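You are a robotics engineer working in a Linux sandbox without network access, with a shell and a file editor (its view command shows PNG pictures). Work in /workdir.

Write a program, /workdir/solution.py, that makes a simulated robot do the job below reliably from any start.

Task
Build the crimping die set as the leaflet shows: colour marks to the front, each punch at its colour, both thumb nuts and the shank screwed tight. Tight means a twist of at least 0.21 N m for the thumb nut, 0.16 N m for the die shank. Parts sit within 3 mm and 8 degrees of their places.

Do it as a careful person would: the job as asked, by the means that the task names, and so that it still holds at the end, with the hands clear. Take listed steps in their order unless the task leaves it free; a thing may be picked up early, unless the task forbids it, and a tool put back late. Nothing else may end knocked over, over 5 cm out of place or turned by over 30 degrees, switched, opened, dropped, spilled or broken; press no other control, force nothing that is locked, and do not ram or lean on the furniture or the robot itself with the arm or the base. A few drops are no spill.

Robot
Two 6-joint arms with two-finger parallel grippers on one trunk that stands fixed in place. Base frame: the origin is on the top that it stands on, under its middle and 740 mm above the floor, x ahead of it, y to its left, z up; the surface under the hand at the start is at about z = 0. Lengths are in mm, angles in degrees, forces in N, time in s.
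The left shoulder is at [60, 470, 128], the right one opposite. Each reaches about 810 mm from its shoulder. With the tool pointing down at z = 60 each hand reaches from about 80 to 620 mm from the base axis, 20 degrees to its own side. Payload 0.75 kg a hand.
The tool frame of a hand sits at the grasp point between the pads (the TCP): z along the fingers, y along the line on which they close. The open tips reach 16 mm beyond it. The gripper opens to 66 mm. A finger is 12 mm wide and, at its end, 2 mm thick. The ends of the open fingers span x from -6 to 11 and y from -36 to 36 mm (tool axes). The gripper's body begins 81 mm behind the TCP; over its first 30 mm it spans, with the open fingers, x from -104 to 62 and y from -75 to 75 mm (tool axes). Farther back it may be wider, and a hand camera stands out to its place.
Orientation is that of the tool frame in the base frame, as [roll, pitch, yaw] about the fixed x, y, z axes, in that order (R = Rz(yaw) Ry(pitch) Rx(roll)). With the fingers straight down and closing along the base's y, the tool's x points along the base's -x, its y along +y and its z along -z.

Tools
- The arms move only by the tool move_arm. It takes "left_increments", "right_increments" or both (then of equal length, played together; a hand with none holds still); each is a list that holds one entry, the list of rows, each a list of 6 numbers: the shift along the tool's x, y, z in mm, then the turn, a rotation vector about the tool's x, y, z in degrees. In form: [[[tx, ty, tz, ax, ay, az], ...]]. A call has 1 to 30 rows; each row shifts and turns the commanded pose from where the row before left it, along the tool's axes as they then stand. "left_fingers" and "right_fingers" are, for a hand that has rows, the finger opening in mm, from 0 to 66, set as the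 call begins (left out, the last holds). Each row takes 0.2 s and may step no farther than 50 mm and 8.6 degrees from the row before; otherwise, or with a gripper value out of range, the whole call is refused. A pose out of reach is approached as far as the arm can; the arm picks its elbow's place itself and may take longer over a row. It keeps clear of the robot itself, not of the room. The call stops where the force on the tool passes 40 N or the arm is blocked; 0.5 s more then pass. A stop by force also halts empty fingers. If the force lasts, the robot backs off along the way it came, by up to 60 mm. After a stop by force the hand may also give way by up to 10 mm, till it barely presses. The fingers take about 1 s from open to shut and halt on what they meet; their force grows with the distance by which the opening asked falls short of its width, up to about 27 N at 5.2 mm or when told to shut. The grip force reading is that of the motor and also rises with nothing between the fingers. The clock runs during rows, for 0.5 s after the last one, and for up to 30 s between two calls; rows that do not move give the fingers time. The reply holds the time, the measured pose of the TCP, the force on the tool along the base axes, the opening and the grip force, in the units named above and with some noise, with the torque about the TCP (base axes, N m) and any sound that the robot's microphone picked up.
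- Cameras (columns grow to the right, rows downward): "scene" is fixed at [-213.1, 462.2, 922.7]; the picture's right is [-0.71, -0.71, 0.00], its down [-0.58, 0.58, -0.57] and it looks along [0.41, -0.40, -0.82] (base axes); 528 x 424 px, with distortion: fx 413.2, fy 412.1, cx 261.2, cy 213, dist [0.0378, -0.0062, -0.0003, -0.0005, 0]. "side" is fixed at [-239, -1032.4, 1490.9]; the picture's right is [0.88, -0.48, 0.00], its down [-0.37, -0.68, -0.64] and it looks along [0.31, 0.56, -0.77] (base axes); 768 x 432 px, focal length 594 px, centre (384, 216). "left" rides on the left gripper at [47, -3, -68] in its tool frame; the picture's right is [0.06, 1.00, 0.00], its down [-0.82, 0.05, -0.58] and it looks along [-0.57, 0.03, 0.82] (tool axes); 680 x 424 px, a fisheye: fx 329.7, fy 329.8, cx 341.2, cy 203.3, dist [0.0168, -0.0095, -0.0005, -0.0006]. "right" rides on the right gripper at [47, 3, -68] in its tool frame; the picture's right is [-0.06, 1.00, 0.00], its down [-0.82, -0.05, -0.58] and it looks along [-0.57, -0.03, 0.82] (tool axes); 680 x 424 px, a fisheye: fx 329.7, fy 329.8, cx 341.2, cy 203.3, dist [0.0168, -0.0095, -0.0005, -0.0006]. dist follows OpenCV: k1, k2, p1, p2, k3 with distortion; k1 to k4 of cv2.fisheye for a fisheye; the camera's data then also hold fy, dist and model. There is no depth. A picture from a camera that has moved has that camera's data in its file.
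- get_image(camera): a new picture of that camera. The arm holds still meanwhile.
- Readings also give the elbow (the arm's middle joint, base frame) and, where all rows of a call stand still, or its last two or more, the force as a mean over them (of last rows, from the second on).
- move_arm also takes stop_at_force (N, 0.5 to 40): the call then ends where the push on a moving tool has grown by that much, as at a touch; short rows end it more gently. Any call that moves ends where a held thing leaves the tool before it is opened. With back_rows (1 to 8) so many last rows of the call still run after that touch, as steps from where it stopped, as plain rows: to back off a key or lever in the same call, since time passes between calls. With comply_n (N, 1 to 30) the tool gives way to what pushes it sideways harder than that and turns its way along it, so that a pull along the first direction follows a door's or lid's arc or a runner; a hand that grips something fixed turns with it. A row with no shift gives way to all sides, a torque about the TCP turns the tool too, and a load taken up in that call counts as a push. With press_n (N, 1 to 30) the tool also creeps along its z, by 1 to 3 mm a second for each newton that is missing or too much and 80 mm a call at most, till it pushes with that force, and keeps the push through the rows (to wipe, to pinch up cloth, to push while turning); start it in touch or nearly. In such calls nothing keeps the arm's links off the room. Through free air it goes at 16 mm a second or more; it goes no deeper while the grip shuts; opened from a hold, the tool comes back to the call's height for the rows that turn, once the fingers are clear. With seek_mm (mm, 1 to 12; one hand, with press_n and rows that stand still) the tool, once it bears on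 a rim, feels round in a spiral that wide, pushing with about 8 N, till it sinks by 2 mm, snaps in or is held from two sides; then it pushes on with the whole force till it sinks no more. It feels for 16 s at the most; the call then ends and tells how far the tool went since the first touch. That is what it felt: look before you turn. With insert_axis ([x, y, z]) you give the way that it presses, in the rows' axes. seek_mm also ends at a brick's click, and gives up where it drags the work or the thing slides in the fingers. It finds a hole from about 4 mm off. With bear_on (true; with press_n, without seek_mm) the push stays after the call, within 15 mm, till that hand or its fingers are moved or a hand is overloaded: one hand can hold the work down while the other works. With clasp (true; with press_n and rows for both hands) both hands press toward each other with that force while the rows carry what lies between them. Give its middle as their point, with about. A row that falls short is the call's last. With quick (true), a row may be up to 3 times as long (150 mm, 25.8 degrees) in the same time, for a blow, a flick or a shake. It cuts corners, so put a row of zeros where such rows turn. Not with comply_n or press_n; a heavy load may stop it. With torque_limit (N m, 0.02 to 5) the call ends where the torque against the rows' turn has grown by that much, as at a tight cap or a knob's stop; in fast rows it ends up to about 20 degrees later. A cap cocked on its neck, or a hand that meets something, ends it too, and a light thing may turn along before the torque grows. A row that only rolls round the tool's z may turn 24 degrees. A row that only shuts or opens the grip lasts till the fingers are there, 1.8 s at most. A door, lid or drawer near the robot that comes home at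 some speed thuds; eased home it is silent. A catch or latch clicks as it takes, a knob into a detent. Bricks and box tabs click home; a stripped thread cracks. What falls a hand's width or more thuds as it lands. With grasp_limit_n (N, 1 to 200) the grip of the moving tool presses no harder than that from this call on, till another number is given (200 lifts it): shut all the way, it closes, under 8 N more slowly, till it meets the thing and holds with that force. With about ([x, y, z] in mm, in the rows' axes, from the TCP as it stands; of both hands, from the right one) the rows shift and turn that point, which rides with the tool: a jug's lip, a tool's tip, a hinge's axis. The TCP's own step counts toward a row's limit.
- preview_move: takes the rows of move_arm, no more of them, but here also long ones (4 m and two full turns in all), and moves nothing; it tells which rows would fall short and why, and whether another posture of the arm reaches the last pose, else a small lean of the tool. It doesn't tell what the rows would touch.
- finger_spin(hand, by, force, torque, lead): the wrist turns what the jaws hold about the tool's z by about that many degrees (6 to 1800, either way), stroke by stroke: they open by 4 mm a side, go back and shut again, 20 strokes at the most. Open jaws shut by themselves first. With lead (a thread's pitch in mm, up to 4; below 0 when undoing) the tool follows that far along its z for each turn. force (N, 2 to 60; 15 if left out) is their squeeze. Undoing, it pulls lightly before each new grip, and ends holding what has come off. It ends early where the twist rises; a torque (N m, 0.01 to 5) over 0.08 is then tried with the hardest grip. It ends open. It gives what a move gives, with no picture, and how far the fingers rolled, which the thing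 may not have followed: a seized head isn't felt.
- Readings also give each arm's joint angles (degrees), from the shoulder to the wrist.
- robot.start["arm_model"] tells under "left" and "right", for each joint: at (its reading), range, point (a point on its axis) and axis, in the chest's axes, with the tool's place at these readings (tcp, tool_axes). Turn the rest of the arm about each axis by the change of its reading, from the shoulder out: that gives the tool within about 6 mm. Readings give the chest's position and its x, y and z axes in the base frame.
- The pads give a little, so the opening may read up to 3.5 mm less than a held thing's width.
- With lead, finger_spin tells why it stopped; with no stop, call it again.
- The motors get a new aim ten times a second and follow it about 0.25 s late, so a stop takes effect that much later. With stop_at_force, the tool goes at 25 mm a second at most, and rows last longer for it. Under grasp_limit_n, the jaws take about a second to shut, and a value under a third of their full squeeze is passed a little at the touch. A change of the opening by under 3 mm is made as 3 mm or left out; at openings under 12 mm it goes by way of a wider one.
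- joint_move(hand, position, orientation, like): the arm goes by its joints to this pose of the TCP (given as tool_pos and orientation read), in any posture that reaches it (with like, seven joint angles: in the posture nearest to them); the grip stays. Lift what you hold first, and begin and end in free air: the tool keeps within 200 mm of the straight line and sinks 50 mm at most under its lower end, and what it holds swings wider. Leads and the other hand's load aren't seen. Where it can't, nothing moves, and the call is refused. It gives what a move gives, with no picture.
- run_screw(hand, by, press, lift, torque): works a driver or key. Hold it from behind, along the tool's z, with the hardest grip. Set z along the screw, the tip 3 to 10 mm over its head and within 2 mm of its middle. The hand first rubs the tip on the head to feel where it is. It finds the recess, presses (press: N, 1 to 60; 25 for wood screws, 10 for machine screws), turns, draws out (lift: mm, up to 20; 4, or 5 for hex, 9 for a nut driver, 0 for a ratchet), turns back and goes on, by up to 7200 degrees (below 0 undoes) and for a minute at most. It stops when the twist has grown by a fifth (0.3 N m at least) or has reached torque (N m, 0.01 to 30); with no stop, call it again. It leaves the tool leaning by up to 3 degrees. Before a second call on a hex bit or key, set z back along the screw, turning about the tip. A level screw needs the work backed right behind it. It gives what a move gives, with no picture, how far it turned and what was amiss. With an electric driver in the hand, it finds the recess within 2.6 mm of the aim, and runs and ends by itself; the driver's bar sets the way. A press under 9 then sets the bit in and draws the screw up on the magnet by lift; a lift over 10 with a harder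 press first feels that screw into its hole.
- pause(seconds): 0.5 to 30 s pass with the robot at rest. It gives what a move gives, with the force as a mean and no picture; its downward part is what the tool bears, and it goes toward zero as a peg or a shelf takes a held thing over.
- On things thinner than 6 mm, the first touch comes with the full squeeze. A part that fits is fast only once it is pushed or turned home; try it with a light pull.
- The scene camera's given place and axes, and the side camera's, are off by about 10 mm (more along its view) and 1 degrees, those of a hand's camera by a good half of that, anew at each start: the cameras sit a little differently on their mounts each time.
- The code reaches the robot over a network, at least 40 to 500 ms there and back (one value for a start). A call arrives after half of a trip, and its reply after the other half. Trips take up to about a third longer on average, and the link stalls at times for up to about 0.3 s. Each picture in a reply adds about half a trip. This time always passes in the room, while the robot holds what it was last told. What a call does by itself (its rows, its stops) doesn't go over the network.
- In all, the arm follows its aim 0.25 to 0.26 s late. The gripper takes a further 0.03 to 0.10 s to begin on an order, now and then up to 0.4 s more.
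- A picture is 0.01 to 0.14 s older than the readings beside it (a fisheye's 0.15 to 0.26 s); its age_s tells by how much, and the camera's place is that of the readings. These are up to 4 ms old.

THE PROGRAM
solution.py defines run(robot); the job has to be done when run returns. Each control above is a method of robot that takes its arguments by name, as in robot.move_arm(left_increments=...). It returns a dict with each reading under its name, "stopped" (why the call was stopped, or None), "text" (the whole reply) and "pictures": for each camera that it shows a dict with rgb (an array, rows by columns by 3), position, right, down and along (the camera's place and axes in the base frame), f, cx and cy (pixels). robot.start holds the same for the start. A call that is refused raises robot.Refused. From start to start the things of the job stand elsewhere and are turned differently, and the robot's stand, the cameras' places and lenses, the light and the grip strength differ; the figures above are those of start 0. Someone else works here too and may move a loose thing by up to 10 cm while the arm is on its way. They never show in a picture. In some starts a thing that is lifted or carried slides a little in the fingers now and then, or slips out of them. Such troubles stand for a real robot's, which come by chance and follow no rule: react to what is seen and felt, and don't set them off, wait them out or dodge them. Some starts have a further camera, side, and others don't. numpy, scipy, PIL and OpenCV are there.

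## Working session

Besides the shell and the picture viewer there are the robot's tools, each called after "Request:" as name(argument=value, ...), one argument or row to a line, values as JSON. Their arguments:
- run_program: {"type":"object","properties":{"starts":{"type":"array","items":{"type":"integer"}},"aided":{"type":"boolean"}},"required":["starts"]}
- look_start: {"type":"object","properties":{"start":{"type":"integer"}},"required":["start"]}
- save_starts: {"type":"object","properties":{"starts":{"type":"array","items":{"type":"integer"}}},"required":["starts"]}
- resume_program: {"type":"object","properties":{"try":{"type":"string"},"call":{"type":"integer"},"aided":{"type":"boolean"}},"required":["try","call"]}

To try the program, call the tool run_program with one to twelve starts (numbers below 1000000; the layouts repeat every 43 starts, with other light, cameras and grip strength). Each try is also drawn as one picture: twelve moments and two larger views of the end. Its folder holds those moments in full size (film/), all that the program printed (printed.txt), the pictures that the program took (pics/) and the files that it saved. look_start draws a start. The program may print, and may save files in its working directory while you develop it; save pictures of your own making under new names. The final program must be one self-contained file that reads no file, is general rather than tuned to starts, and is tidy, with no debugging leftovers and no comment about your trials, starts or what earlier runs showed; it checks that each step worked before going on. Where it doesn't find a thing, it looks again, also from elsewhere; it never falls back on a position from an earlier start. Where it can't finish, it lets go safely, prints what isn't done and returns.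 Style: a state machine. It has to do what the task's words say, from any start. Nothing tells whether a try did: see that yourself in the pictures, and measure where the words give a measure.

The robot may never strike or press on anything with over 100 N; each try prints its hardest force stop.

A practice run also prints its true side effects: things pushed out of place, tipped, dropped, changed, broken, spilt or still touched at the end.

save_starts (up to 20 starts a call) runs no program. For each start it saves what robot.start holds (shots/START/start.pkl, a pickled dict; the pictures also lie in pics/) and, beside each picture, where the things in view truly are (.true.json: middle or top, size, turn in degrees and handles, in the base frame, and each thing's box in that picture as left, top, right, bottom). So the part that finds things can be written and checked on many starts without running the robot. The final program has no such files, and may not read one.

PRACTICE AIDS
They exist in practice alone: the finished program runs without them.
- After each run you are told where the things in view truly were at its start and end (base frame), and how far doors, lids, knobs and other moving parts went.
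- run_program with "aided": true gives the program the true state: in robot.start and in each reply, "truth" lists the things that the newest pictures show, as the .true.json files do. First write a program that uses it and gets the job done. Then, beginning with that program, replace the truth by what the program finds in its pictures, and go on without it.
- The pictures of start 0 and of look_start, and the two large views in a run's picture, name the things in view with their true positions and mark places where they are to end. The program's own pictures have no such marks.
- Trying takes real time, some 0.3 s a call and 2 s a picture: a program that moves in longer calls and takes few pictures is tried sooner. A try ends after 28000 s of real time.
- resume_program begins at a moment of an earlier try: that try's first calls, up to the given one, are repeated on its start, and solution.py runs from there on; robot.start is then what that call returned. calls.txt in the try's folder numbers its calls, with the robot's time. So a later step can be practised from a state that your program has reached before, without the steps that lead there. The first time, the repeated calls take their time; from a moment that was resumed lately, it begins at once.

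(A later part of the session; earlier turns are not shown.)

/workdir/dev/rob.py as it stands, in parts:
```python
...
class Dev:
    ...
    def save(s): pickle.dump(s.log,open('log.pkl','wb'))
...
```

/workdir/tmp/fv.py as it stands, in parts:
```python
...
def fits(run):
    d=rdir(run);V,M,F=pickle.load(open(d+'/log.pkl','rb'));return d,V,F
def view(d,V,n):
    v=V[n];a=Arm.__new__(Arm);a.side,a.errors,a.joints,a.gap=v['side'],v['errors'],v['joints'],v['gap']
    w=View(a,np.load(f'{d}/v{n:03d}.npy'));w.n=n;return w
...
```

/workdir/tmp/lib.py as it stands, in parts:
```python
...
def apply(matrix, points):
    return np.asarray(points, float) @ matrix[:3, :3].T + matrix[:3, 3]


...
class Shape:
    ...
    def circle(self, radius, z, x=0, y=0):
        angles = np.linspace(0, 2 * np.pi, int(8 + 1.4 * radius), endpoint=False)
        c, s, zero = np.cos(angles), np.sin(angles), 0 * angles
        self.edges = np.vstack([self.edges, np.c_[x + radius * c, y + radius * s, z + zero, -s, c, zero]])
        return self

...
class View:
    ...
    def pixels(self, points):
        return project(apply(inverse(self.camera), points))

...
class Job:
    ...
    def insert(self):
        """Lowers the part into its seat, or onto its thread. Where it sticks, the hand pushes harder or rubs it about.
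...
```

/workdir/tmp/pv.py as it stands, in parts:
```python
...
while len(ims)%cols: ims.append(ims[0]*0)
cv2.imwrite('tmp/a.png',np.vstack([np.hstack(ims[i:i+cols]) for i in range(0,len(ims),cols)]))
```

```bash
cd /workdir && cat runs/064_start54/notes.txt | head -150
```

```text
== recover t=2274 calls=1518
== choose t=2275 calls=1519
== shove t=2275 calls=1519
shove thumb nut [ 272.  -262.4] [-53.1  14.2   0. ] right -23.10 [ 0.2 -0.3 -0.9]
  part 0 thumb nut lying 0.74 0.76 71 [-0.1  6.  -0.1  2.4  0.   3.6]
   close n1.0/8.9 n0.3/6.9 g2.1/4.7 g0.6/1.8 g0.6/-0.3
   lower g0.9/31.2:2 g0.7/26.6:2 g0.2/22.8:2 g1.3/18.6:1 g0.6/15.7:2 g1.0/12.2:1 g1.2/7.4:2 g0.1/4.0:2 g0.6/-0.0:2
  pushed (np.float64(5.181009873921327), np.float64(0.04724369641873949)) [ 3.5  3.4 -3.9]
  pushed (np.float64(10.606561358178002), np.float64(0.15087115726698563)) [ 2.9  2.7 -3.3]
  pushed (np.float64(16.48125328540178), np.float64(-0.045403206735963764)) [ 3.1  3.1 -3. ]
  pushed (np.float64(20.831081390155948), np.float64(0.949643187985604)) [ 3.6  2.1 -2. ]
  pushed (np.float64(26.445977644887492), np.float64(1.2442541693192943)) [ 3.9  2.4 -1.5]
  pushed (np.float64(32.06952280115164), np.float64(-0.22742923944379)) [4.8 0.9 4.8]
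  pushed (np.float64(39.8869046176681), np.float64(-1.1159211234477517)) [ 3.5  4.  -3. ]
  pushed (np.float64(44.855086810272276), np.float64(0.7769205939864943)) [ 3.8  3.4 -3.5]
  pushed (np.float64(49.00791462686011), np.float64(0.47919663130065615)) [ 3.6  3.4 -1.7]
  pushed (np.float64(52.675919610389776), np.float64(1.1749812185953203)) [3.5 2.2 0. ]
== choose t=2311 calls=1549
== search t=2311 calls=1549
found thumb nut lying 0.46 [ 252.6 -271.1   -0. ] 136.72
identify thumb nut [5, 6] [('lying', 0.31), ('lying', 0.23), ('upright', 0.22), ('upright', 0.21), ('lying', 0.2), ('askew', 0.19), ('lying', 0.18)]
on shoe thumb nut [8, 9, 10, 11, 12] [('upright', 0.17, array([ 75.3,   0.6, 117.1]), array([ 0., -0.,  1.])), ('upright', 0.14, array([ 75.8,  -0.2, 120.5]), array([-0.,  0.,  1.])), ('upright', 0.13, array([ 75.8,  -0.5, 124.3]), array([ 0., -0.,  1.]))]
found thumb nut upside down 0.45 [ 403.  -514.9    0.1] 0.00
identify thumb nut [14, 15] []
found thumb nut upright 0.46 [ 360.1 -519.2   -0.1] 0.00
identify thumb nut [18, 19] []
found thumb nut lying 0.45 [ 245.5 -277.2    0.2] 161.60
identify thumb nut [21, 22] [('lying', 0.43), ('lying', 0.37), ('lying', 0.3), ('lying', 0.23), ('upside down', 0.22), ('lying', 0.21), ('upright', 0.19)]
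== choose t=2510 calls=1596
plan thumb nut lying [ 248.3 -267.7] right 20.75 lying [146.   15.1  16. ] [80.2 35.7 75.4 -3.  69.7 20.7]
== approach t=2510 calls=1596
  part 23 thumb nut lying 0.79 0.49 92 [ 0.2  0.2 -0.2  0.   0.1 -0.4]
   close n0.5/4.2 g0.5/0.9
  part 24 thumb nut lying 0.77 0.46 91 [ 0.4  0.3  0.   0.3 -0.4  0.8]
   close g0.0/4.8 g0.7/1.8 n0.6/-0.4
== grasp t=2548 calls=1604
   lower g0.8/15.2:2 g1.0/9.3:3 g1.0/3.0:2 g0.2/-0.1:2
  gap [3.1 6.4 4.5 0.4 0.7 4.6] 29.40 31.71 33.30 [-0.1 -0.4  0.7  0.1 -0.4 -0.5]
== lift t=2554 calls=1609
  load 25 0.79 0.42 0.79 0.42 78 [-0.4  0.2  0.6 -0.  -0.8 -0.1]
== set_down t=2556 calls=1612
  load 26 0.89 0.53 0.89 0.53 78 [ 0.5 -0.  -0.6 -0.   0.7  0.2]
   lower n0.1/53.5:-1 n0.5/47.9:2 g0.9/40.7:1 g0.6/34.4:1 g0.7/27.5:1 g1.1/19.9:1 g0.8/13.4:1 g0.6/10.2:1 g0.3/8.4:2 g0.5/5.5:1 g0.8/4.1:5 g0.8/4.1:9
== choose t=2582 calls=1631
plan thumb nut lying [150.  22.] left 10.46 upright [216.  88.   0.] [-79.7  40.8  76.9  21.7  92.1  34.5]
== approach t=2582 calls=1631
  part 27 thumb nut lying 0.42 0.12 17 [-8.3  2.1  0.1 -0.  -0.   0.4]
TROUBLE the thumb nut is not where it was
== recover t=2592 calls=1634
== choose t=2593 calls=1635
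== search t=2593 calls=1635
found thumb nut lying 0.44 [149.4  24.8  -0.2] 58.19
identify thumb nut [29, 30] [('lying', 0.4), ('lying', 0.24), ('lying', 0.23), ('lying', 0.23), ('lying', 0.23), ('lying', 0.19), ('lying', 0.16)]
== choose t=2609 calls=1642
plan thumb nut lying [148.4  25.8] left 10.46 upright [216.  88.   0.] [-79.7  40.7  77.   21.7  92.1  34.5]
== approach t=2609 calls=1642
  part 31 thumb nut lying 0.47 0.73 11 [-0.7 -1.6  1.7 -0.5  1.1  3.2]
   close n1.0/3.1 g0.6/-0.3
  part 32 thumb nut lying 0.25 0.50 42 [ 0.5  0.   0.1 -0.   0.1 -0. ]
TROUBLE the thumb nut is not where it was
== recover t=2641 calls=1647
== choose t=2646 calls=1651
== search t=2646 calls=1651
found thumb nut lying 0.44 [152.3  27.5   0.1] -116.15
identify thumb nut [35, 36] [('lying', 0.42), ('lying', 0.35), ('lying', 0.17), ('lying', 0.16), ('upright', 0.14), ('upside down', 0.13), ('upside down', 0.12)]
== choose t=2665 calls=1660
plan thumb nut lying [149.3  23.5] left 10.46 upright [216.  88.   0.] [-79.8  40.9  76.7  21.7  92.2  34.5]
== approach t=2665 calls=1660
  part 37 thumb nut lying 0.43 0.28 18 [-7.9  1.8 -0.1 -0.  -0.  -2.3]
TROUBLE the thumb nut is not where it was
== recover t=2696 calls=1662
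== choose t=2698 calls=1663
== search t=2698 calls=1663
found thumb nut lying 0.45 [152.2  27.7  -0.2] -119.06
identify thumb nut [40, 41] [('lying', 0.38), ('lying', 0.35), ('lying', 0.21), ('lying', 0.2), ('upside down', 0.15), ('upright', 0.14), ('lying', 0.14)]
== choose t=2717 calls=1672
plan thumb nut lying [149.1  23.4] left 10.46 upright [216.  88.   0.] [-79.8  40.9  76.5  21.7  92.3  34.5]
== approach t=2717 calls=1672
  part 42 thumb nut lying 0.36 0.23 13 [-6.5  3.2 -0.  -0.   0.   1.2]
TROUBLE the thumb nut is not where it was
== recover t=2745 calls=1674
== choose t=2747 calls=1675
== search t=2747 calls=1675
found thumb nut lying 0.42 [149.1  24.8  -0.3] 59.91
identify thumb nut [44, 45] [('lying', 0.46), ('lying', 0.42), ('lying', 0.22), ('lying', 0.2), ('upright', 0.17), ('upright', 0.15), ('upside down', 0.14)]
== choose t=2762 calls=1682
plan thumb nut lying [149.2  22.8] left 10.46 upright [216.  88.   0.] [-79.8  40.8  76.8  21.7  92.2  34.5]
== approach t=2762 calls=1682
  part 46 thumb nut lying 0.39 0.27 15 [-7.8  1.2  0.  -0.   0.   1.2]
   close n1.3/3.1 g0.7/-0.4
  part 47 thumb nut lying 0.31 0.55 38 [ 6.7 -1.8 -2.  -0.6 -2.6  2.3]
   close n1.6/9.3 n0.5/3.6 g0.2/2.2 g0.6/0.6
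== grasp t=2799 calls=1691
   lower g0.8/13.9:2 g0.9/8.1:2 g0.6/2.0:2 g1.9/-0.6:2
  gap [2.9 7.  5.  1.6 0.9 4.2] 29.40 31.76 33.70 [ 1.7 -1.5 -0.3  0.2 -0.  -0.4]
== lift t=2805 calls=1696
  load 48 0.84 0.70 0.84 0.70 40 [ 0.  -0.1 -3.4 -0.  -0.4 -0. ]
== set_down t=2808 calls=1699
  load 49 1.42 0.74 1.42 0.74 46 [-0.3 -0.   0.1  0.2 -0.8  0.2]
   lower n1.0/53.7:1 g0.9/47.0:2 g0.7/40.2:1 g0.5/32.3:0 g0.4/25.4:1 g0.9/19.1:1 g0.9/12.3:0 g0.3/8.5:-0 g0.4/6.2:1 g0.8/5.5:4 g0.8/5.5:7
== choose t=2830 calls=1717
== search t=2830 calls=1717
found thumb nut upright 0.86 [217.2  88.8   0.3] 0.00
identify thumb nut [51, 52] [('upright', 0.67), ('lying', 0.22), ('upside down', 0.2), ('lying', 0.19), ('lying', 0.18), ('lying', 0.18), ('lying', 0.17)]
== choose t=2844 calls=1723
plan thumb nut upright [216.6  88.4] left 0.00 None [317.9  13.1 109. ] [-60.4  35.7  54.9  -1.8  88.7   2.2]
== approach t=2844 calls=1723
  part 53 thumb nut upright 0.85 0.86 49 [-0.2  0.5 -0.1 -0.1  0.3 -0.1]
   close n1.7/3.5 g0.9/0.4
  part 54 thumb nut upright 0.84 0.84 50 [-0.4  0.2  0.2  0.   0.3 -0.1]
   close g0.4/5.3 g0.7/1.8 g0.7/-0.3
== grasp t=2855 calls=1731
   lower g0.6/8.9:2 g0.4/2.8:1 g0.9/-0.2:1
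  gap [3.  6.8 5.  1.8 0.9 4.1] 30.30 31.65 33.10 [-0.4 -0.8  0.8 -0.2  0.2  0. ]
== lift t=2860 calls=1735
  load 55 1.48 0.79 1.48 0.79 48 [-0.5 -0.2 -0.2  0.6 -0.1  0.1]
== align t=2862 calls=1738
  load 56 1.44 0.79 1.44 0.79 48 [-0.   0.   0.  -0.1  0.2 -0. ]
  shoe 56 0.77 229 [ 0.8 -0.   0.5  0.5 -0.2 -0.1]
   close n1.0/2.9 g0.8/0.4
  load 57 1.44 0.79 1.44 0.79 48 [ 0.  -0.  -0.1  0.   0.1  0. ]
  shoe 57 0.78 202 [ 0.2  0.4 -0.4  0.1  0.1  0.1]
   close g0.5/7.0 g0.9/5.8 g0.7/0.3 n1.5/10.5 g0.3/4.7 g1.5/2.5 g0.5/1.3
== insert t=2876 calls=1751
   lower g0.4/21.8:0 g0.5/19.3:0 g0.4/17.1:2 g0.2/15.7:1 g0.3/13.6:1 g0.5/10.8:1 n0.5/10.8:4 n0.6/10.7:5
  load 58 1.47 0.79 1.47 0.79 48 [-0.1 -0.   0.1  0.2  0.9  0. ]
  left 0.64 7.47
== start_thread t=2884 calls=1760
== run_down t=2892 calls=1763
  shoe 59 0.72 185 [-0.3  0.1  0.4 -0.1  0.   0. ]
  seated 59 thumb nut 0.71 51 [-0.2  0.2  6.9  0.1 -0.1]
  regrip 0.07 2.40 30.30 [ 2.7 -6.2  0.4]
  stroke True 113.64 0.11 30.00 [-0.4 -0.1 -1.1]
  shoe 60 0.77 197 [ 0.4  0.1  0.3 -0.  -0.1 -0.1]
  seated 60 thumb nut 0.75 51 [-0.3  0.1  5.6 -0.1 -0.1]
  regrip 1.08 1.28 29.40 [-2.2  4.1  1.1]
  stroke True 113.63 0.06 29.40 [ 1.3 -0.4  7.1]
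  shoe 61 0.78 199 [-0.4  0.1 -0.5  0.1  0.1 -0. ]
  seated 61 thumb nut 0.78 50 [-0.2  0.3  5.3 -0.1 -0.2]
  regrip 0.36 -0.34 30.30 [-2.6  2.9 -0.1]
  stroke True 113.75 0.08 30.30 [-2.5  2.2  3.6]
  shoe 62 0.79 194 [ 0.3 -0.4  0.5 -0.1 -0.1 -0.1]
  seated 62 thumb nut 0.69 51 [-0.2  0.3  4.   0.2  0.2]
  regrip 0.48 -3.67 29.40 [-3.8  4.9 -1.3]
  stroke True 113.79 0.09 29.40 [ 1.7 -3.5  8.3]
  shoe 63 0.74 185 [-0.1  0.2 -0.6  0.1  0.1  0.1]
  seated 63 thumb nut 0.72 50 [-0.3  0.3  3.6 -0.   0.2]
  regrip 0.14 -0.77 30.30 [-0.4  0.6  1.2]
  stroke True 113.81 0.10 30.30 [ 2.8 -3.8  8.5]
  shoe 64 0.71 190 [-0.3 -0.2  0.2 -0.   0.   0. ]
```

View /workdir/runs/064_start54/film.png

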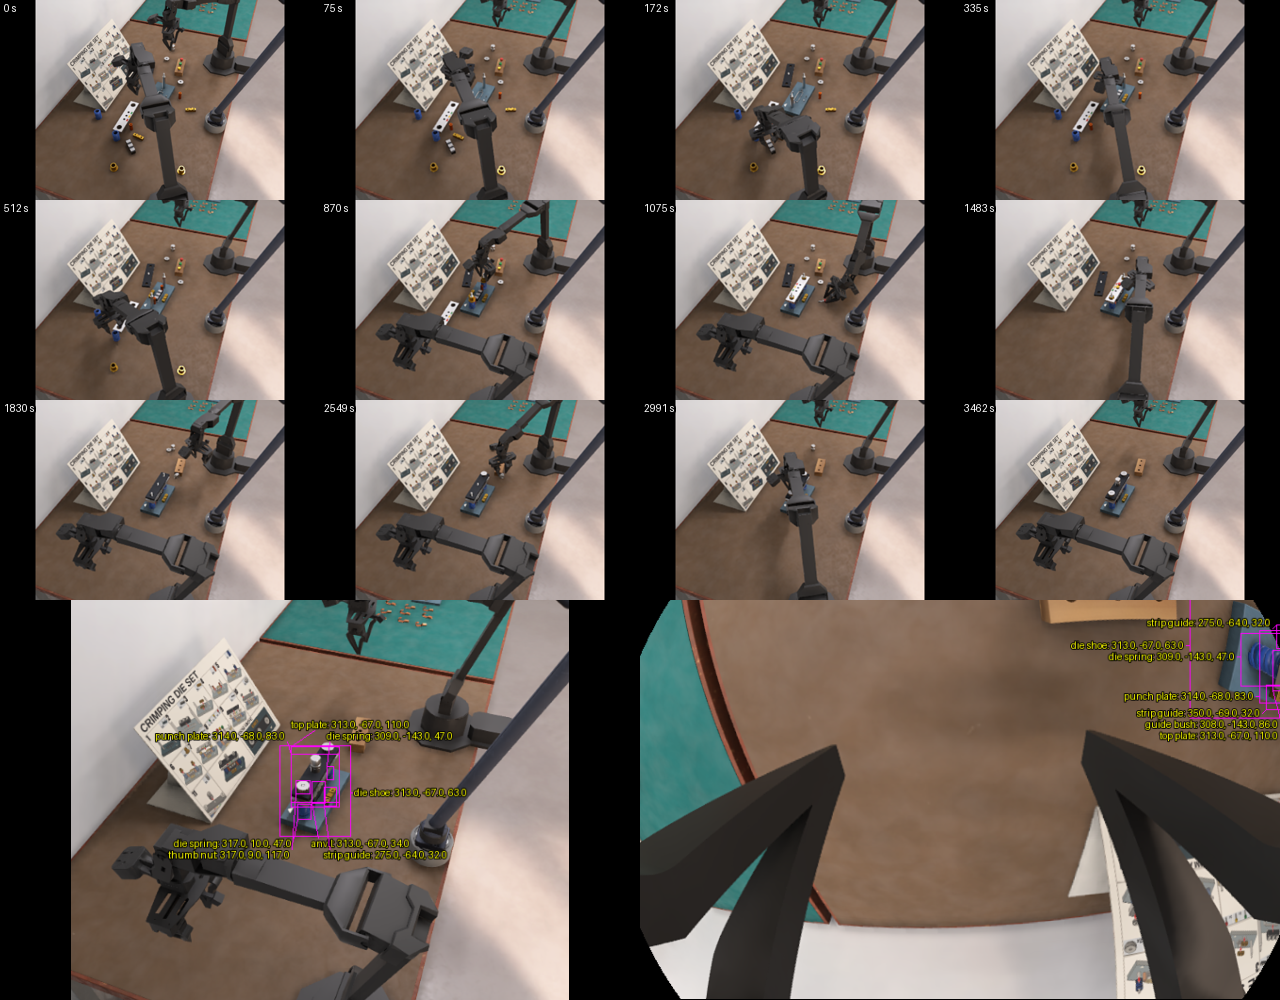

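```bash
cd /workdir && cat tmp/fv.py && ls runs/064_start54/pics | head -20 && cat src/8_cell.py
```

```text
import sys; sys.path.insert(0,'tmp')
from ov import *
KINDS={s.kind.name:s.kind for s in STEPS}
def fits(run):
    d=rdir(run);V,M,F=pickle.load(open(d+'/log.pkl','rb'));return d,V,F
def view(d,V,n):
    v=V[n];a=Arm.__new__(Arm);a.side,a.errors,a.joints,a.gap=v['side'],v['errors'],v['joints'],v['gap']
    w=View(a,np.load(f'{d}/v{n:03d}.npy'));w.n=n;return w
if __name__=='__main__':
    ims=[];half,sc,cols=float(sys.argv[1]),float(sys.argv[2]),int(sys.argv[3])
    for run,idx in zip(sys.argv[4::2],sys.argv[5::2]):
        d,V,F=fits(run)
        for n in eval(idx):
            f=[f for f in F if f[1]==n and f[0]!='shoe'];f=f[0] if f[0][0]=='load' else f[-1];v=view(d,V,n)
            ims.append(draw(v,[(KINDS[f[2]].shape,f[4],v.covers())],half,sc,label=f'{f[0]} {f[5]:.2f}'))
    mont(ims,cols)
1587_right.json
1587_right.png
1591_right.json
1591_right.png
1620_right.json
1620_right.png
1622_right.json
1622_right.png
1624_right.json
1624_right.png
1626_right.json
1626_right.png
1628_right.json
1628_right.png
1631_right.json
1631_right.png
1633_right.json
1633_right.png
1635_right.json
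1635_right.png
# ---------------------------------------------------------------- looking and getting about

SURVEY_SPOTS = ((230, 350), (400, 350), (520, 300), (500, 90), (370, 110), (230, 100), (80, 110), (90, 280))


def finger_offset(view):
    """Where, within 16 mm of their supposed place, the dark fingers stand out best from the picture."""
    edges, bright = finger_edges(view.gap).edges, cv2.GaussianBlur(view.lab[..., 0], (0, 0), 2)
    pixels, normals = view.image_edges(view.tool, edges[:, :3], edges[:, 3:])
    middles = np.repeat(pixels.reshape(2, -1, 2).mean(1), len(pixels) // 2, axis=0)
    outward = normals * np.sign(((pixels - middles) * normals).sum(1, keepdims=True))
    offsets = np.array(list(product(np.arange(-16, 17, 1.6), repeat=3)))
    pixels = project(apply(inverse(view.arm.mount), edges[:, :3] + offsets[:, None]))
    contrast = sample(bright, pixels + 5 * outward) - sample(bright, pixels - 5 * outward)
    return offsets[np.clip(contrast, -15, 15).mean(1).argmax()]


def guess_shoe(view, assembly, covers):
    """Looks for the shoe by its colour and edges, without a hint of its place."""
    likeness, best = view.likeness("shoe"), Fit(np.eye(4))
    for middle, _, _ in view.blobs(likeness, 1500)[:2]:
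        x, y, _ = view.ground(middle, SHOE_TOP)
        options = [view.overlap(likeness, SHOE_BLOCK, on_table(x, y, yaw), 40) for yaw in range(0, 180, 6)]
        score, place = max(options, key=lambda option: option[0])
        if score > 0.2:
            place = view.overlap(likeness, SHOE_BLOCK, place, 10)[1]
            fit = view.fit(assembly, place, covers, (25, 25, 25, 6, 6, 6), (9, 7, 5, 4, 3, 2, 1.5, 1.2, 1.2))
            best = max(best, fit, key=lambda fit: fit.support * fit.count)
    return best


def locate_shoe(view, assembly, shoe, covers):
    """Fits the shoe where it was; failing that, shifted and turned from there, or wherever its colour is."""
    def fitted(start):
        return view.fit(assembly, start, covers, (8, 8, 3, 1, 1, 5), (7, 5, 4, 3, 2, 1.5, 1.2, 1.2))

    fits = [fitted(shoe)]
    if fits[0].support < 0.65:
        guess = guess_shoe(view, assembly, covers).pose
        fits.append(fitted(guess @ about_z(180 * (guess[:3, 0] @ shoe[:3, 0] < 0))))
        fits += [fitted(view.slide(assembly, shoe @ about_z(turn), covers, 60)) for turn in range(-24, 25, 6)]
    return max(fits, key=lambda fit: fit.support)


def front_vote(view, shoe):
    """How much brighter the place of the shoe's white front mark is than the place opposite."""
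    spots = apply(shoe, [FRONT_MARK, np.multiply(FRONT_MARK, (-1, -1, 1))])
    pixels = view.pixels(spots)
    if not (in_picture(pixels) * sample(view.open_pixels, pixels)).all() or SHOE.moved(shoe).hides(view.camera[:3, 3], spots + (0, 0, 3), 2).any():
        return 0.0
    front, back = sample(cv2.GaussianBlur(view.lab[..., 0], (0, 0), 1.5), pixels)
    return front - back


class Cell:
    """Both arms at the bench, one working at a time, and what is in the working hand."""

    def __init__(self, robot):
        self.arms = [Arm(robot, "right"), Arm(robot, "left")]
        self.bench = Bench()
        self.arm = self.arms[1]
        self.load = None            # the part in the hand
        self.held = np.eye(4)       # its pose in the tool frame
        self.strictness = 1.0       # share of the usual match that a picture of the part has to reach

    def use(self, arm):
        if arm is not self.arm:
            self.park()
            self.arm = arm

    def park(self):
        self.travel(shift(330, SHOULDER[self.arm.side][1], 230) @ pointing_down(0), OPEN)

    def cloud(self):
        """Points over the hand and its load, in the tool frame."""
        if self.load:
            return np.vstack([gripper_cloud(self.arm.gap), apply(self.held, self.load.kind.shape.cloud)])
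        return np.vstack([gripper_cloud(OPEN), gripper_cloud(min(self.arm.gap, 40))])

    def travel(self, goal, opening=None):
        arm = self.arm
        if not arm.aim_known:
            arm.regain_aim()
        arm.sweep(route(arm, goal, self.bench.obstacles() + KEEP_OUT, self.cloud()), None if self.load else opening, 0.7 if self.load else 1)

    def get_clear(self, over_table=58):
        """Rises straight up until the hand and its load are over what stands around them."""
        lowest = min(apply(self.arm.tool, self.cloud()), key=lambda point: point[2])
        height = (PILLAR_TOP + 10 if self.bench.by_shoe(lowest, 5) else over_table) - lowest[2]
        if height > 0:
            self.arm.rise(height, step=8)

    def shy_away(self):
        """Moves the hand a little up and away from the nearest part of the robot itself."""
        tool = self.arm.tool
        away = min((tool[:2, 3] - body[:2] for body in (np.zeros(3), *SHOULDER.values())), key=norm)
        self.arm.nudge(shift(*12 * unit(away), 8) @ tool)

    def view_of(self, arm, target, distances=(350, 420), leans=(-12, 0, 12), past=Shape(), unlike=()):
        """Takes a picture from the handiest viewpoint that sees the target past a shape and unlike other pictures; or None."""
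        def effort(option):
            tool, distance, lean = option
            likeness = max((unit(target - view.camera[:3, 3]) @ unit(target - (tool @ arm.mount)[:3, 3]) for view in unlike), default=0)
            moving = abs(arm.joints_for(tool) - arm.joints) @ (1, 1, 1, 0.7, 0.7, 0.4) / 4
            return moving + 40 * distances.index(distance) + 25 * leans.index(lean) + 900 * max(0, likeness - 0.6)

        target, obstacles, cloud = np.array(target, float), self.bench.obstacles(), self.cloud()
        for tool, _, _ in sorted(viewpoints(arm, target, distances, leans), key=effort):
            if free_space(obstacles, cloud, tool) > TRAVEL_MARGIN + 5 and not past.hides((tool @ arm.mount)[:3, 3], target[None], grow=6).any():
                self.use(arm)
                self.travel(tool, OPEN)
                return arm.look()
        return None

    def look_for(self, part, spot, leans):
        """Looks for a missing part on the table about a spot; tells whether it is there."""
        last, view = part.place, self.view_of(self.nearest_arm(spot), spot, (250, 300, 360, 420), leans)
        if view:
            self.bench.update([view], any_way=[part.kind])
        if part.rest is None or not self.inspect(part):
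            part.place = last
        return part.rest is not None

    def views_around(self, target, arms, distances, past=Shape()):
        """Pictures of the target from different sides, one by each of these arms, past a shape if that can be."""
        views, leans = [], (22, 10, 34, -5)
        for arm in arms:
            view = self.view_of(arm, target, distances, leans, past, views) or self.view_of(arm, target, distances, leans, unlike=views)
            views += [view] * bool(view)
        if not views:
            raise Trouble("no camera gets a view of the place")
        return views

    def inspect(self, part):
        """Looks at a part on the table from two sides to tell how it lies; tells whether it is there."""
        target, known = np.r_[part.place[:2, 3], 12], self.bench.obstacles(part)
        views = self.views_around(target, [self.nearest_arm(target)] * 2, (170, 210, 260, 320, 400), known)
        inspection = Inspection(part.kind, views, known, self.bench.lookalikes(part))
        options = list(inspection.on_table(target))
        if len(views) > 1 and all(option.score < 0.5 for option in options):
            options += inspection.tumbled(target, 50)
        note("identify", part.kind.name, [v.n for v in inspection.views], [(o.rest.name, round(float(o.score), 2)) for o in sorted(options, key=lambda o: -o.score)[:14:2]])  #D
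        return self.take_best(part, options, 0.33)

    def inspect_shoe(self, part, seats):
        """Looks from all round for a part in one of these seats, on the shoe or against it; tells whether it is there."""
        bench = self.bench
        target = bench.shoe[:3, 3] + (0, 0, 45)
        arms = sorted(self.arms, key=lambda arm: arm is not self.arm)
        views = self.views_around(target, [arm for arm in arms for _ in range(3 if arm is self.nearest_arm(target) else 2)], (240, 290, 340))
        for view in views:
            fit = locate_shoe(view, bench.assembly(), bench.shoe, view.covers())
            if fit.support > 0.35:
                view.correction = bench.shoe @ inverse(fit.pose)
        inspection = Inspection(part.kind, views, bench.obstacles(part), bench.lookalikes(part))
        options = list(inspection.seated(bench.shoe @ seat for seat in seats))
        if all(option.score < 0.5 for option in options):
            options += inspection.tumbled(target, 150)
        note("on shoe", part.kind.name, [v.n for v in inspection.views], [(o.rest.name, round(float(o.score), 2), apply(inverse(self.bench.shoe) @ o.pose, (0, 0, o.kind.height / 2)), o.pose[:3, 2]) for o in sorted(options, key=lambda o: -o.score)[:3]])  #D
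        return self.take_best(part, options, 0.4)

    @staticmethod
    def take_best(part, options, least):
        best = max(options, key=lambda option: option.score, default=Part(part.kind))
        part.rest, part.place = (best.rest, best.place) if best.score > least else (None, part.place)
        return part.rest is not None

    def nearest_arm(self, point):
        return min(self.arms, key=lambda arm: norm(point[:2] - SHOULDER[arm.side][:2]))

    def survey(self):
        """Pictures of the whole table."""
        views = (self.view_of(arm, (x, np.copysign(y, SHOULDER[arm.side][1]), 0)) for arm in self.arms for x, y in SURVEY_SPOTS)
        return [view for view in views if view]

    def covers(self, view):
        """The fingers and their load."""
        return view.covers() + self.load.kind.shape.moved(view.tool @ self.held) if self.load else view.covers()

    def sight_fingers(self, arm, views):
        """Finds how the camera sits on the hand, from the mean of its pictures, in which only the fingers are sharp."""
        view = View(arm, np.mean([view.rgb for view in views if view.arm is arm], axis=0))
        tool = view.tool
        fit = view.fit(finger_edges(view.gap), tool, Shape(), (12, 12, 12, 0.7, 0.7, 0.7), (6, 4, 3, 2, 1.5, 1.2), tool @ shift(*finger_offset(view)))
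        note("fingers", arm.side, fit.support, twist(inverse(tool) @ fit.pose))  #D
        if fit.support < 0.6:
            raise Trouble(f"the {arm.side} camera does not show its fingers")
        arm.note_sighting(view, "fingers", fit)
        calibrate([arm], np.eye(4))

    def sight_shoe(self, view):
        """Adds the shoe in this picture to the calibration; tells whether it was seen well."""
        shoe, covers = self.bench.shoe, view.covers()
        fit = view.fit(SHOE, shoe, covers, (15, 15, 15, 4, 4, 4), (5, 4, 3, 2, 1.5, 1.2, 1.2), view.slide(SHOE, shoe, covers, 24))
        if fit.support < 0.8 and (guess := guess_shoe(view, SHOE, covers)).support > fit.support and apart(guess.pose, shoe) < 90:
            place = guess.pose @ about_z(180 * (guess.pose[:3, 0] @ shoe[:3, 0] < 0))
            fit = view.fit(SHOE, place, covers, (15, 15, 15, 4, 4, 4), (1.5, 1.2))
        note("shoe", view.n, view.arm.side, fit.support, fit.count, twist(inverse(shoe) @ fit.pose))  #D
        if fit.support > 0.7 and fit.count > 150:
            view.arm.note_sighting(view, "shoe", fit)
            self.bench.shoe = calibrate(self.arms, shoe)
            return True
        return False

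    def circle_shoe(self, arm):
        """Pictures of the shoe from postures that differ as much as they can."""
        obstacles, cloud = self.bench.obstacles(), gripper_cloud(OPEN)
        options = [(arm.joints_for(tool), tool, distance)
                   for tool, distance, _ in viewpoints(arm, self.bench.shoe[:3, 3] + (0, 0, 30), (250, 300, 360, 440), (-25, -10, 5, 20, 35))
                   if tool[2, 3] > 150 and free_space(obstacles, cloud, tool, 60) > 50]
        if not options:
            raise Trouble(f"the {arm.side} camera cannot get a view of the shoe")
        chosen = [min(options, key=lambda option: option[2] + abs(option[0][3:] - (0, 70, 0)).sum())]
        for _ in range(7):
            chosen.append(max(options, key=lambda option: min(norm((option[0] - q) * (1, 1, 1, 1, 1, 0.6)) for q, _, _ in chosen) - option[2] / 6))
        self.use(arm)
        while chosen:
            _, tool, _ = chosen.pop(int(np.argmin([abs(q - arm.joints).max() for q, _, _ in chosen])))
            self.travel(tool)
            yield arm.look()

    def calibrate_on_shoe(self, survey):
        """Finds the shoe, the arms' errors and the shoe's front; gives the pictures taken for it."""
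        bluest = sorted(survey, key=lambda view: -view.likeness("shoe").sum())[:5]
        fit = max((guess_shoe(view, SHOE, view.covers()) for view in bluest), key=lambda fit: fit.support * fit.count)
        if fit.support < 0.55:
            raise Trouble("the shoe was not found")
        self.bench.shoe = on_table(*fit.pose[:2, 3], heading(fit.pose))
        views, missed = [], []
        for arm in self.arms[::-1]:
            for view in self.circle_shoe(arm):
                views.append(view)
                if not self.sight_shoe(view):
                    missed.append(view)
        for view in survey + missed:
            if in_picture(view.pixels(self.bench.shoe[:3, 3]), 40):
                self.sight_shoe(view)
        if min(len(arm.sightings) for arm in self.arms) < 4:
            raise Trouble("the shoe was not seen well enough to calibrate the arms")
        votes = [front_vote(view, self.bench.shoe) for view in views]
        note("front", np.array(votes))  #D
        if sum(votes) < 0:
            self.bench.shoe = self.bench.shoe @ about_z(180)
            for arm in self.arms:
                arm.sightings.clear()
        return views

    def sight_part(self, view, part):
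        """Refines the place of a part on the table; tells whether it is there."""
        kind, rest = part.kind, part.rest
        covers = view.covers() + self.bench.obstacles(part)
        score, place = view.overlap(view.likeness(kind.colour), rest.patch, part.place, 24)
        starts = part.place, place, view.slide(rest.shape, part.place, covers, 16)
        fits = [fit_lying(view, kind, rest, start, covers, trust=0.25) for start in starts]
        fit = max(fits, key=lambda fit: fit.support)
        note("  part", view.n, kind.name, rest.name, score, fit.support, fit.count, twist(inverse(part.place) @ fit.pose))  #D
        FITS.append(("part", view.n, kind.name, rest.name, fit.pose @ rest.part, fit.support))  #D
        if kind in PUNCHES and share_shown(view, view.open_pixels, rest.patch, part.place) < 0.6:     # the head is out of the picture
            if fit.count < 20:
                return True
            score = max(score, 0.6)
        wavy = kind is SPRING and rest.name != "upright"
        if fit.support < (0.2 if wavy else 0.35) * self.strictness or score + 1.5 * fit.support < 1.15 * self.strictness:
            return False
        part.place = levelled(fit.pose)
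        return True

    def sight_load(self, view):
        """Refines how the part sits between the fingers, where it may have slid or tipped; tells whether it may be there."""
        def fitted(change, doubt=0.0):
            fit = view.fit(shape, place @ change, covers, (3, 0.6, 3, 1.5, 3, 1.5), (5, 3, 2, 1.5, 1.2, 1.2))
            return fit.support + 0.7 * view.contrast(kind.colour, patch, fit.pose) - doubt, fit

        kind, pinch = self.load.kind, shift(*TIP - (0, 0, 4))
        shape, patch = (shape.moved(inverse(pinch) @ self.held) for shape in (kind.shape, kind.patch or kind.shape))
        place, covers = view.tool @ pinch, view.covers() + self.bench.assembly().moved(self.bench.shoe)
        options = [fitted(np.eye(4))]
        if options[0][1].count < 15:
            note("  load hidden", view.n)  #D
            return True
        if options[0][1].support < 0.6:
            options += [fitted(shift(*way * length), 0.12) for way in (-place[2, :3], np.eye(3)[2]) for length in (-6, -3, 2, 4, 6, 8, 10, 13)]
            tilts = (-14, -7, 7, 14) if options[0][1].count >= 20 else ()
            options += [fitted(pose((x, 0, z), (0, tilt, 0)), 0.33) for x, z, tilt in product((0, -3, 3), (0, 5), tilts)]
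        score, best = max(options, key=lambda option: option[0])
        note("  load", view.n, options[0][0], options[0][1].support, score, best.support, best.count, twist(inverse(place) @ best.pose))  #D
        FITS.append(("load", view.n, kind.name, None, best.pose @ inverse(pinch) @ self.held, best.support))  #D
        if best.support < 0.25 * self.strictness or max(score - 0.3, best.support) < 0.42 * self.strictness:
            return False
        self.held = pinch @ inverse(place) @ best.pose @ inverse(pinch) @ self.held
        return True

    def sight_assembly(self, view, shoe, without=None):
        """The shoe's pose as this picture shows it, starting from a guess."""
        assembly, covers = self.bench.assembly(without), self.covers(view)
        if without:
            covers += without.shape.moved(shoe)
        doubt = 3, 3, 2, 0.5, 0.5, 1.5
        fit = view.fit(assembly, shoe, covers, doubt, (4, 3, 2, 1.5, 1.2, 1.2))
        if fit.support < 0.6:
            fit = max(fit, view.fit(assembly, view.slide(assembly, shoe, covers, 30), covers, doubt), key=lambda fit: fit.support)
        note("  shoe", view.n, fit.support, fit.count, twist(inverse(shoe) @ fit.pose))  #D
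        FITS.append(("shoe", view.n, [(p.kind.name, p.place) for p in self.bench.parts if p.step and p is not without], None, fit.pose, fit.support))  #D
        if fit.support < 0.35:
            return None
        self.bench.shoe = on_table(*fit.pose[:2, 3], heading(fit.pose))
        return fit.pose

    def sight_seated(self, view, shoe, part, doubt):
        """Fits one part on the shoe; the fit's pose is in the shoe's frame."""
        shape, place = part.kind.shape, shoe @ part.place
        covers = self.covers(view) + self.bench.assembly(part).moved(shoe)
        starts = place, view.slide(shape, place, covers, 10)
        fit = max((view.fit(shape, place, covers, doubt, (3, 2, 1.5, 1.2, 1.2), start) for start in starts), key=lambda fit: fit.support)
        FITS.append(("seated", view.n, part.kind.name, shoe @ part.place, fit.pose, fit.support))  #D
        fit.pose = inverse(shoe) @ fit.pose
        note("  seated", view.n, part.kind.name, fit.support, fit.count, twist(inverse(part.step.seat) @ fit.pose)[:5])  #D
        return fit

    def is_other_plate(self, view, kind, placed):
        """Whether what was taken for the top plate is too bright for it: the punch plate under it has the same outline."""
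        if kind is not TOP_PLATE:
            return False
        points = apply(placed, [(x, y, 10) for x in range(-60, 61, 8) for y in range(-18, 19, 6)])
        pixels = view.pixels(points)
        shown = in_picture(pixels) & ~view.covers().hides(view.camera[:3, 3], points)
        note("  black", sample(view.likeness(kind.colour), pixels[shown]).mean(), shown.sum())  #D
        return sample(view.likeness(kind.colour), pixels[shown]).sum() < 0.6 * shown.sum()

    def find_shoe_again(self):
        """Looks for the shoe from farther off, where it was and anywhere else in the picture; gives its pose."""
        bench = self.bench
        for arm, leans in product([self.arm] if self.load else sorted(self.arms, key=lambda arm: arm is not self.arm), ((0, -12), (12, 24))):
            if view := self.view_of(arm, bench.shoe[:3, 3] + (0, 0, 30), (300, 360, 430), leans):
                fit = locate_shoe(view, bench.assembly(), bench.shoe, self.covers(view))
                note("  shoe again", view.n, fit.support, fit.count, twist(inverse(bench.shoe) @ fit.pose))  #D
                if fit.support > 0.45:
                    bench.shoe = on_table(*fit.pose[:2, 3], heading(fit.pose))
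                    return bench.shoe
        raise Trouble("the shoe was not found again")
```

```bash
cd /workdir && cat > tmp/t98.py <<'E'
import sys; sys.path.insert(0,'tmp')
from fv import *
d,V,F=fits('064_start54')
ims=[]
for n in (27,31,32,37,46,47):
    f=[f for f in F if f[1]==n and f[0]=='part'][-1]; v=view(d,V,n)
    im=np.ascontiguousarray(v.rgb.astype(np.uint8))
    p=v.pixels(apply(f[4],(0,0,8)))
    cv2.circle(im,(int(p[0]),int(p[1])),4,(255,0,0),1)
    cv2.putText(im,str(n),(5,20),0,0.7,(255,255,0),2)
    ims.append(im)
from PIL import Image
Image.fromarray(np.vstack([np.hstack(ims[:2]),np.hstack(ims[2:4]),np.hstack(ims[4:])])).save('tmp/a.png')
E
python tmp/t98.py
```

```text
(no output)
```

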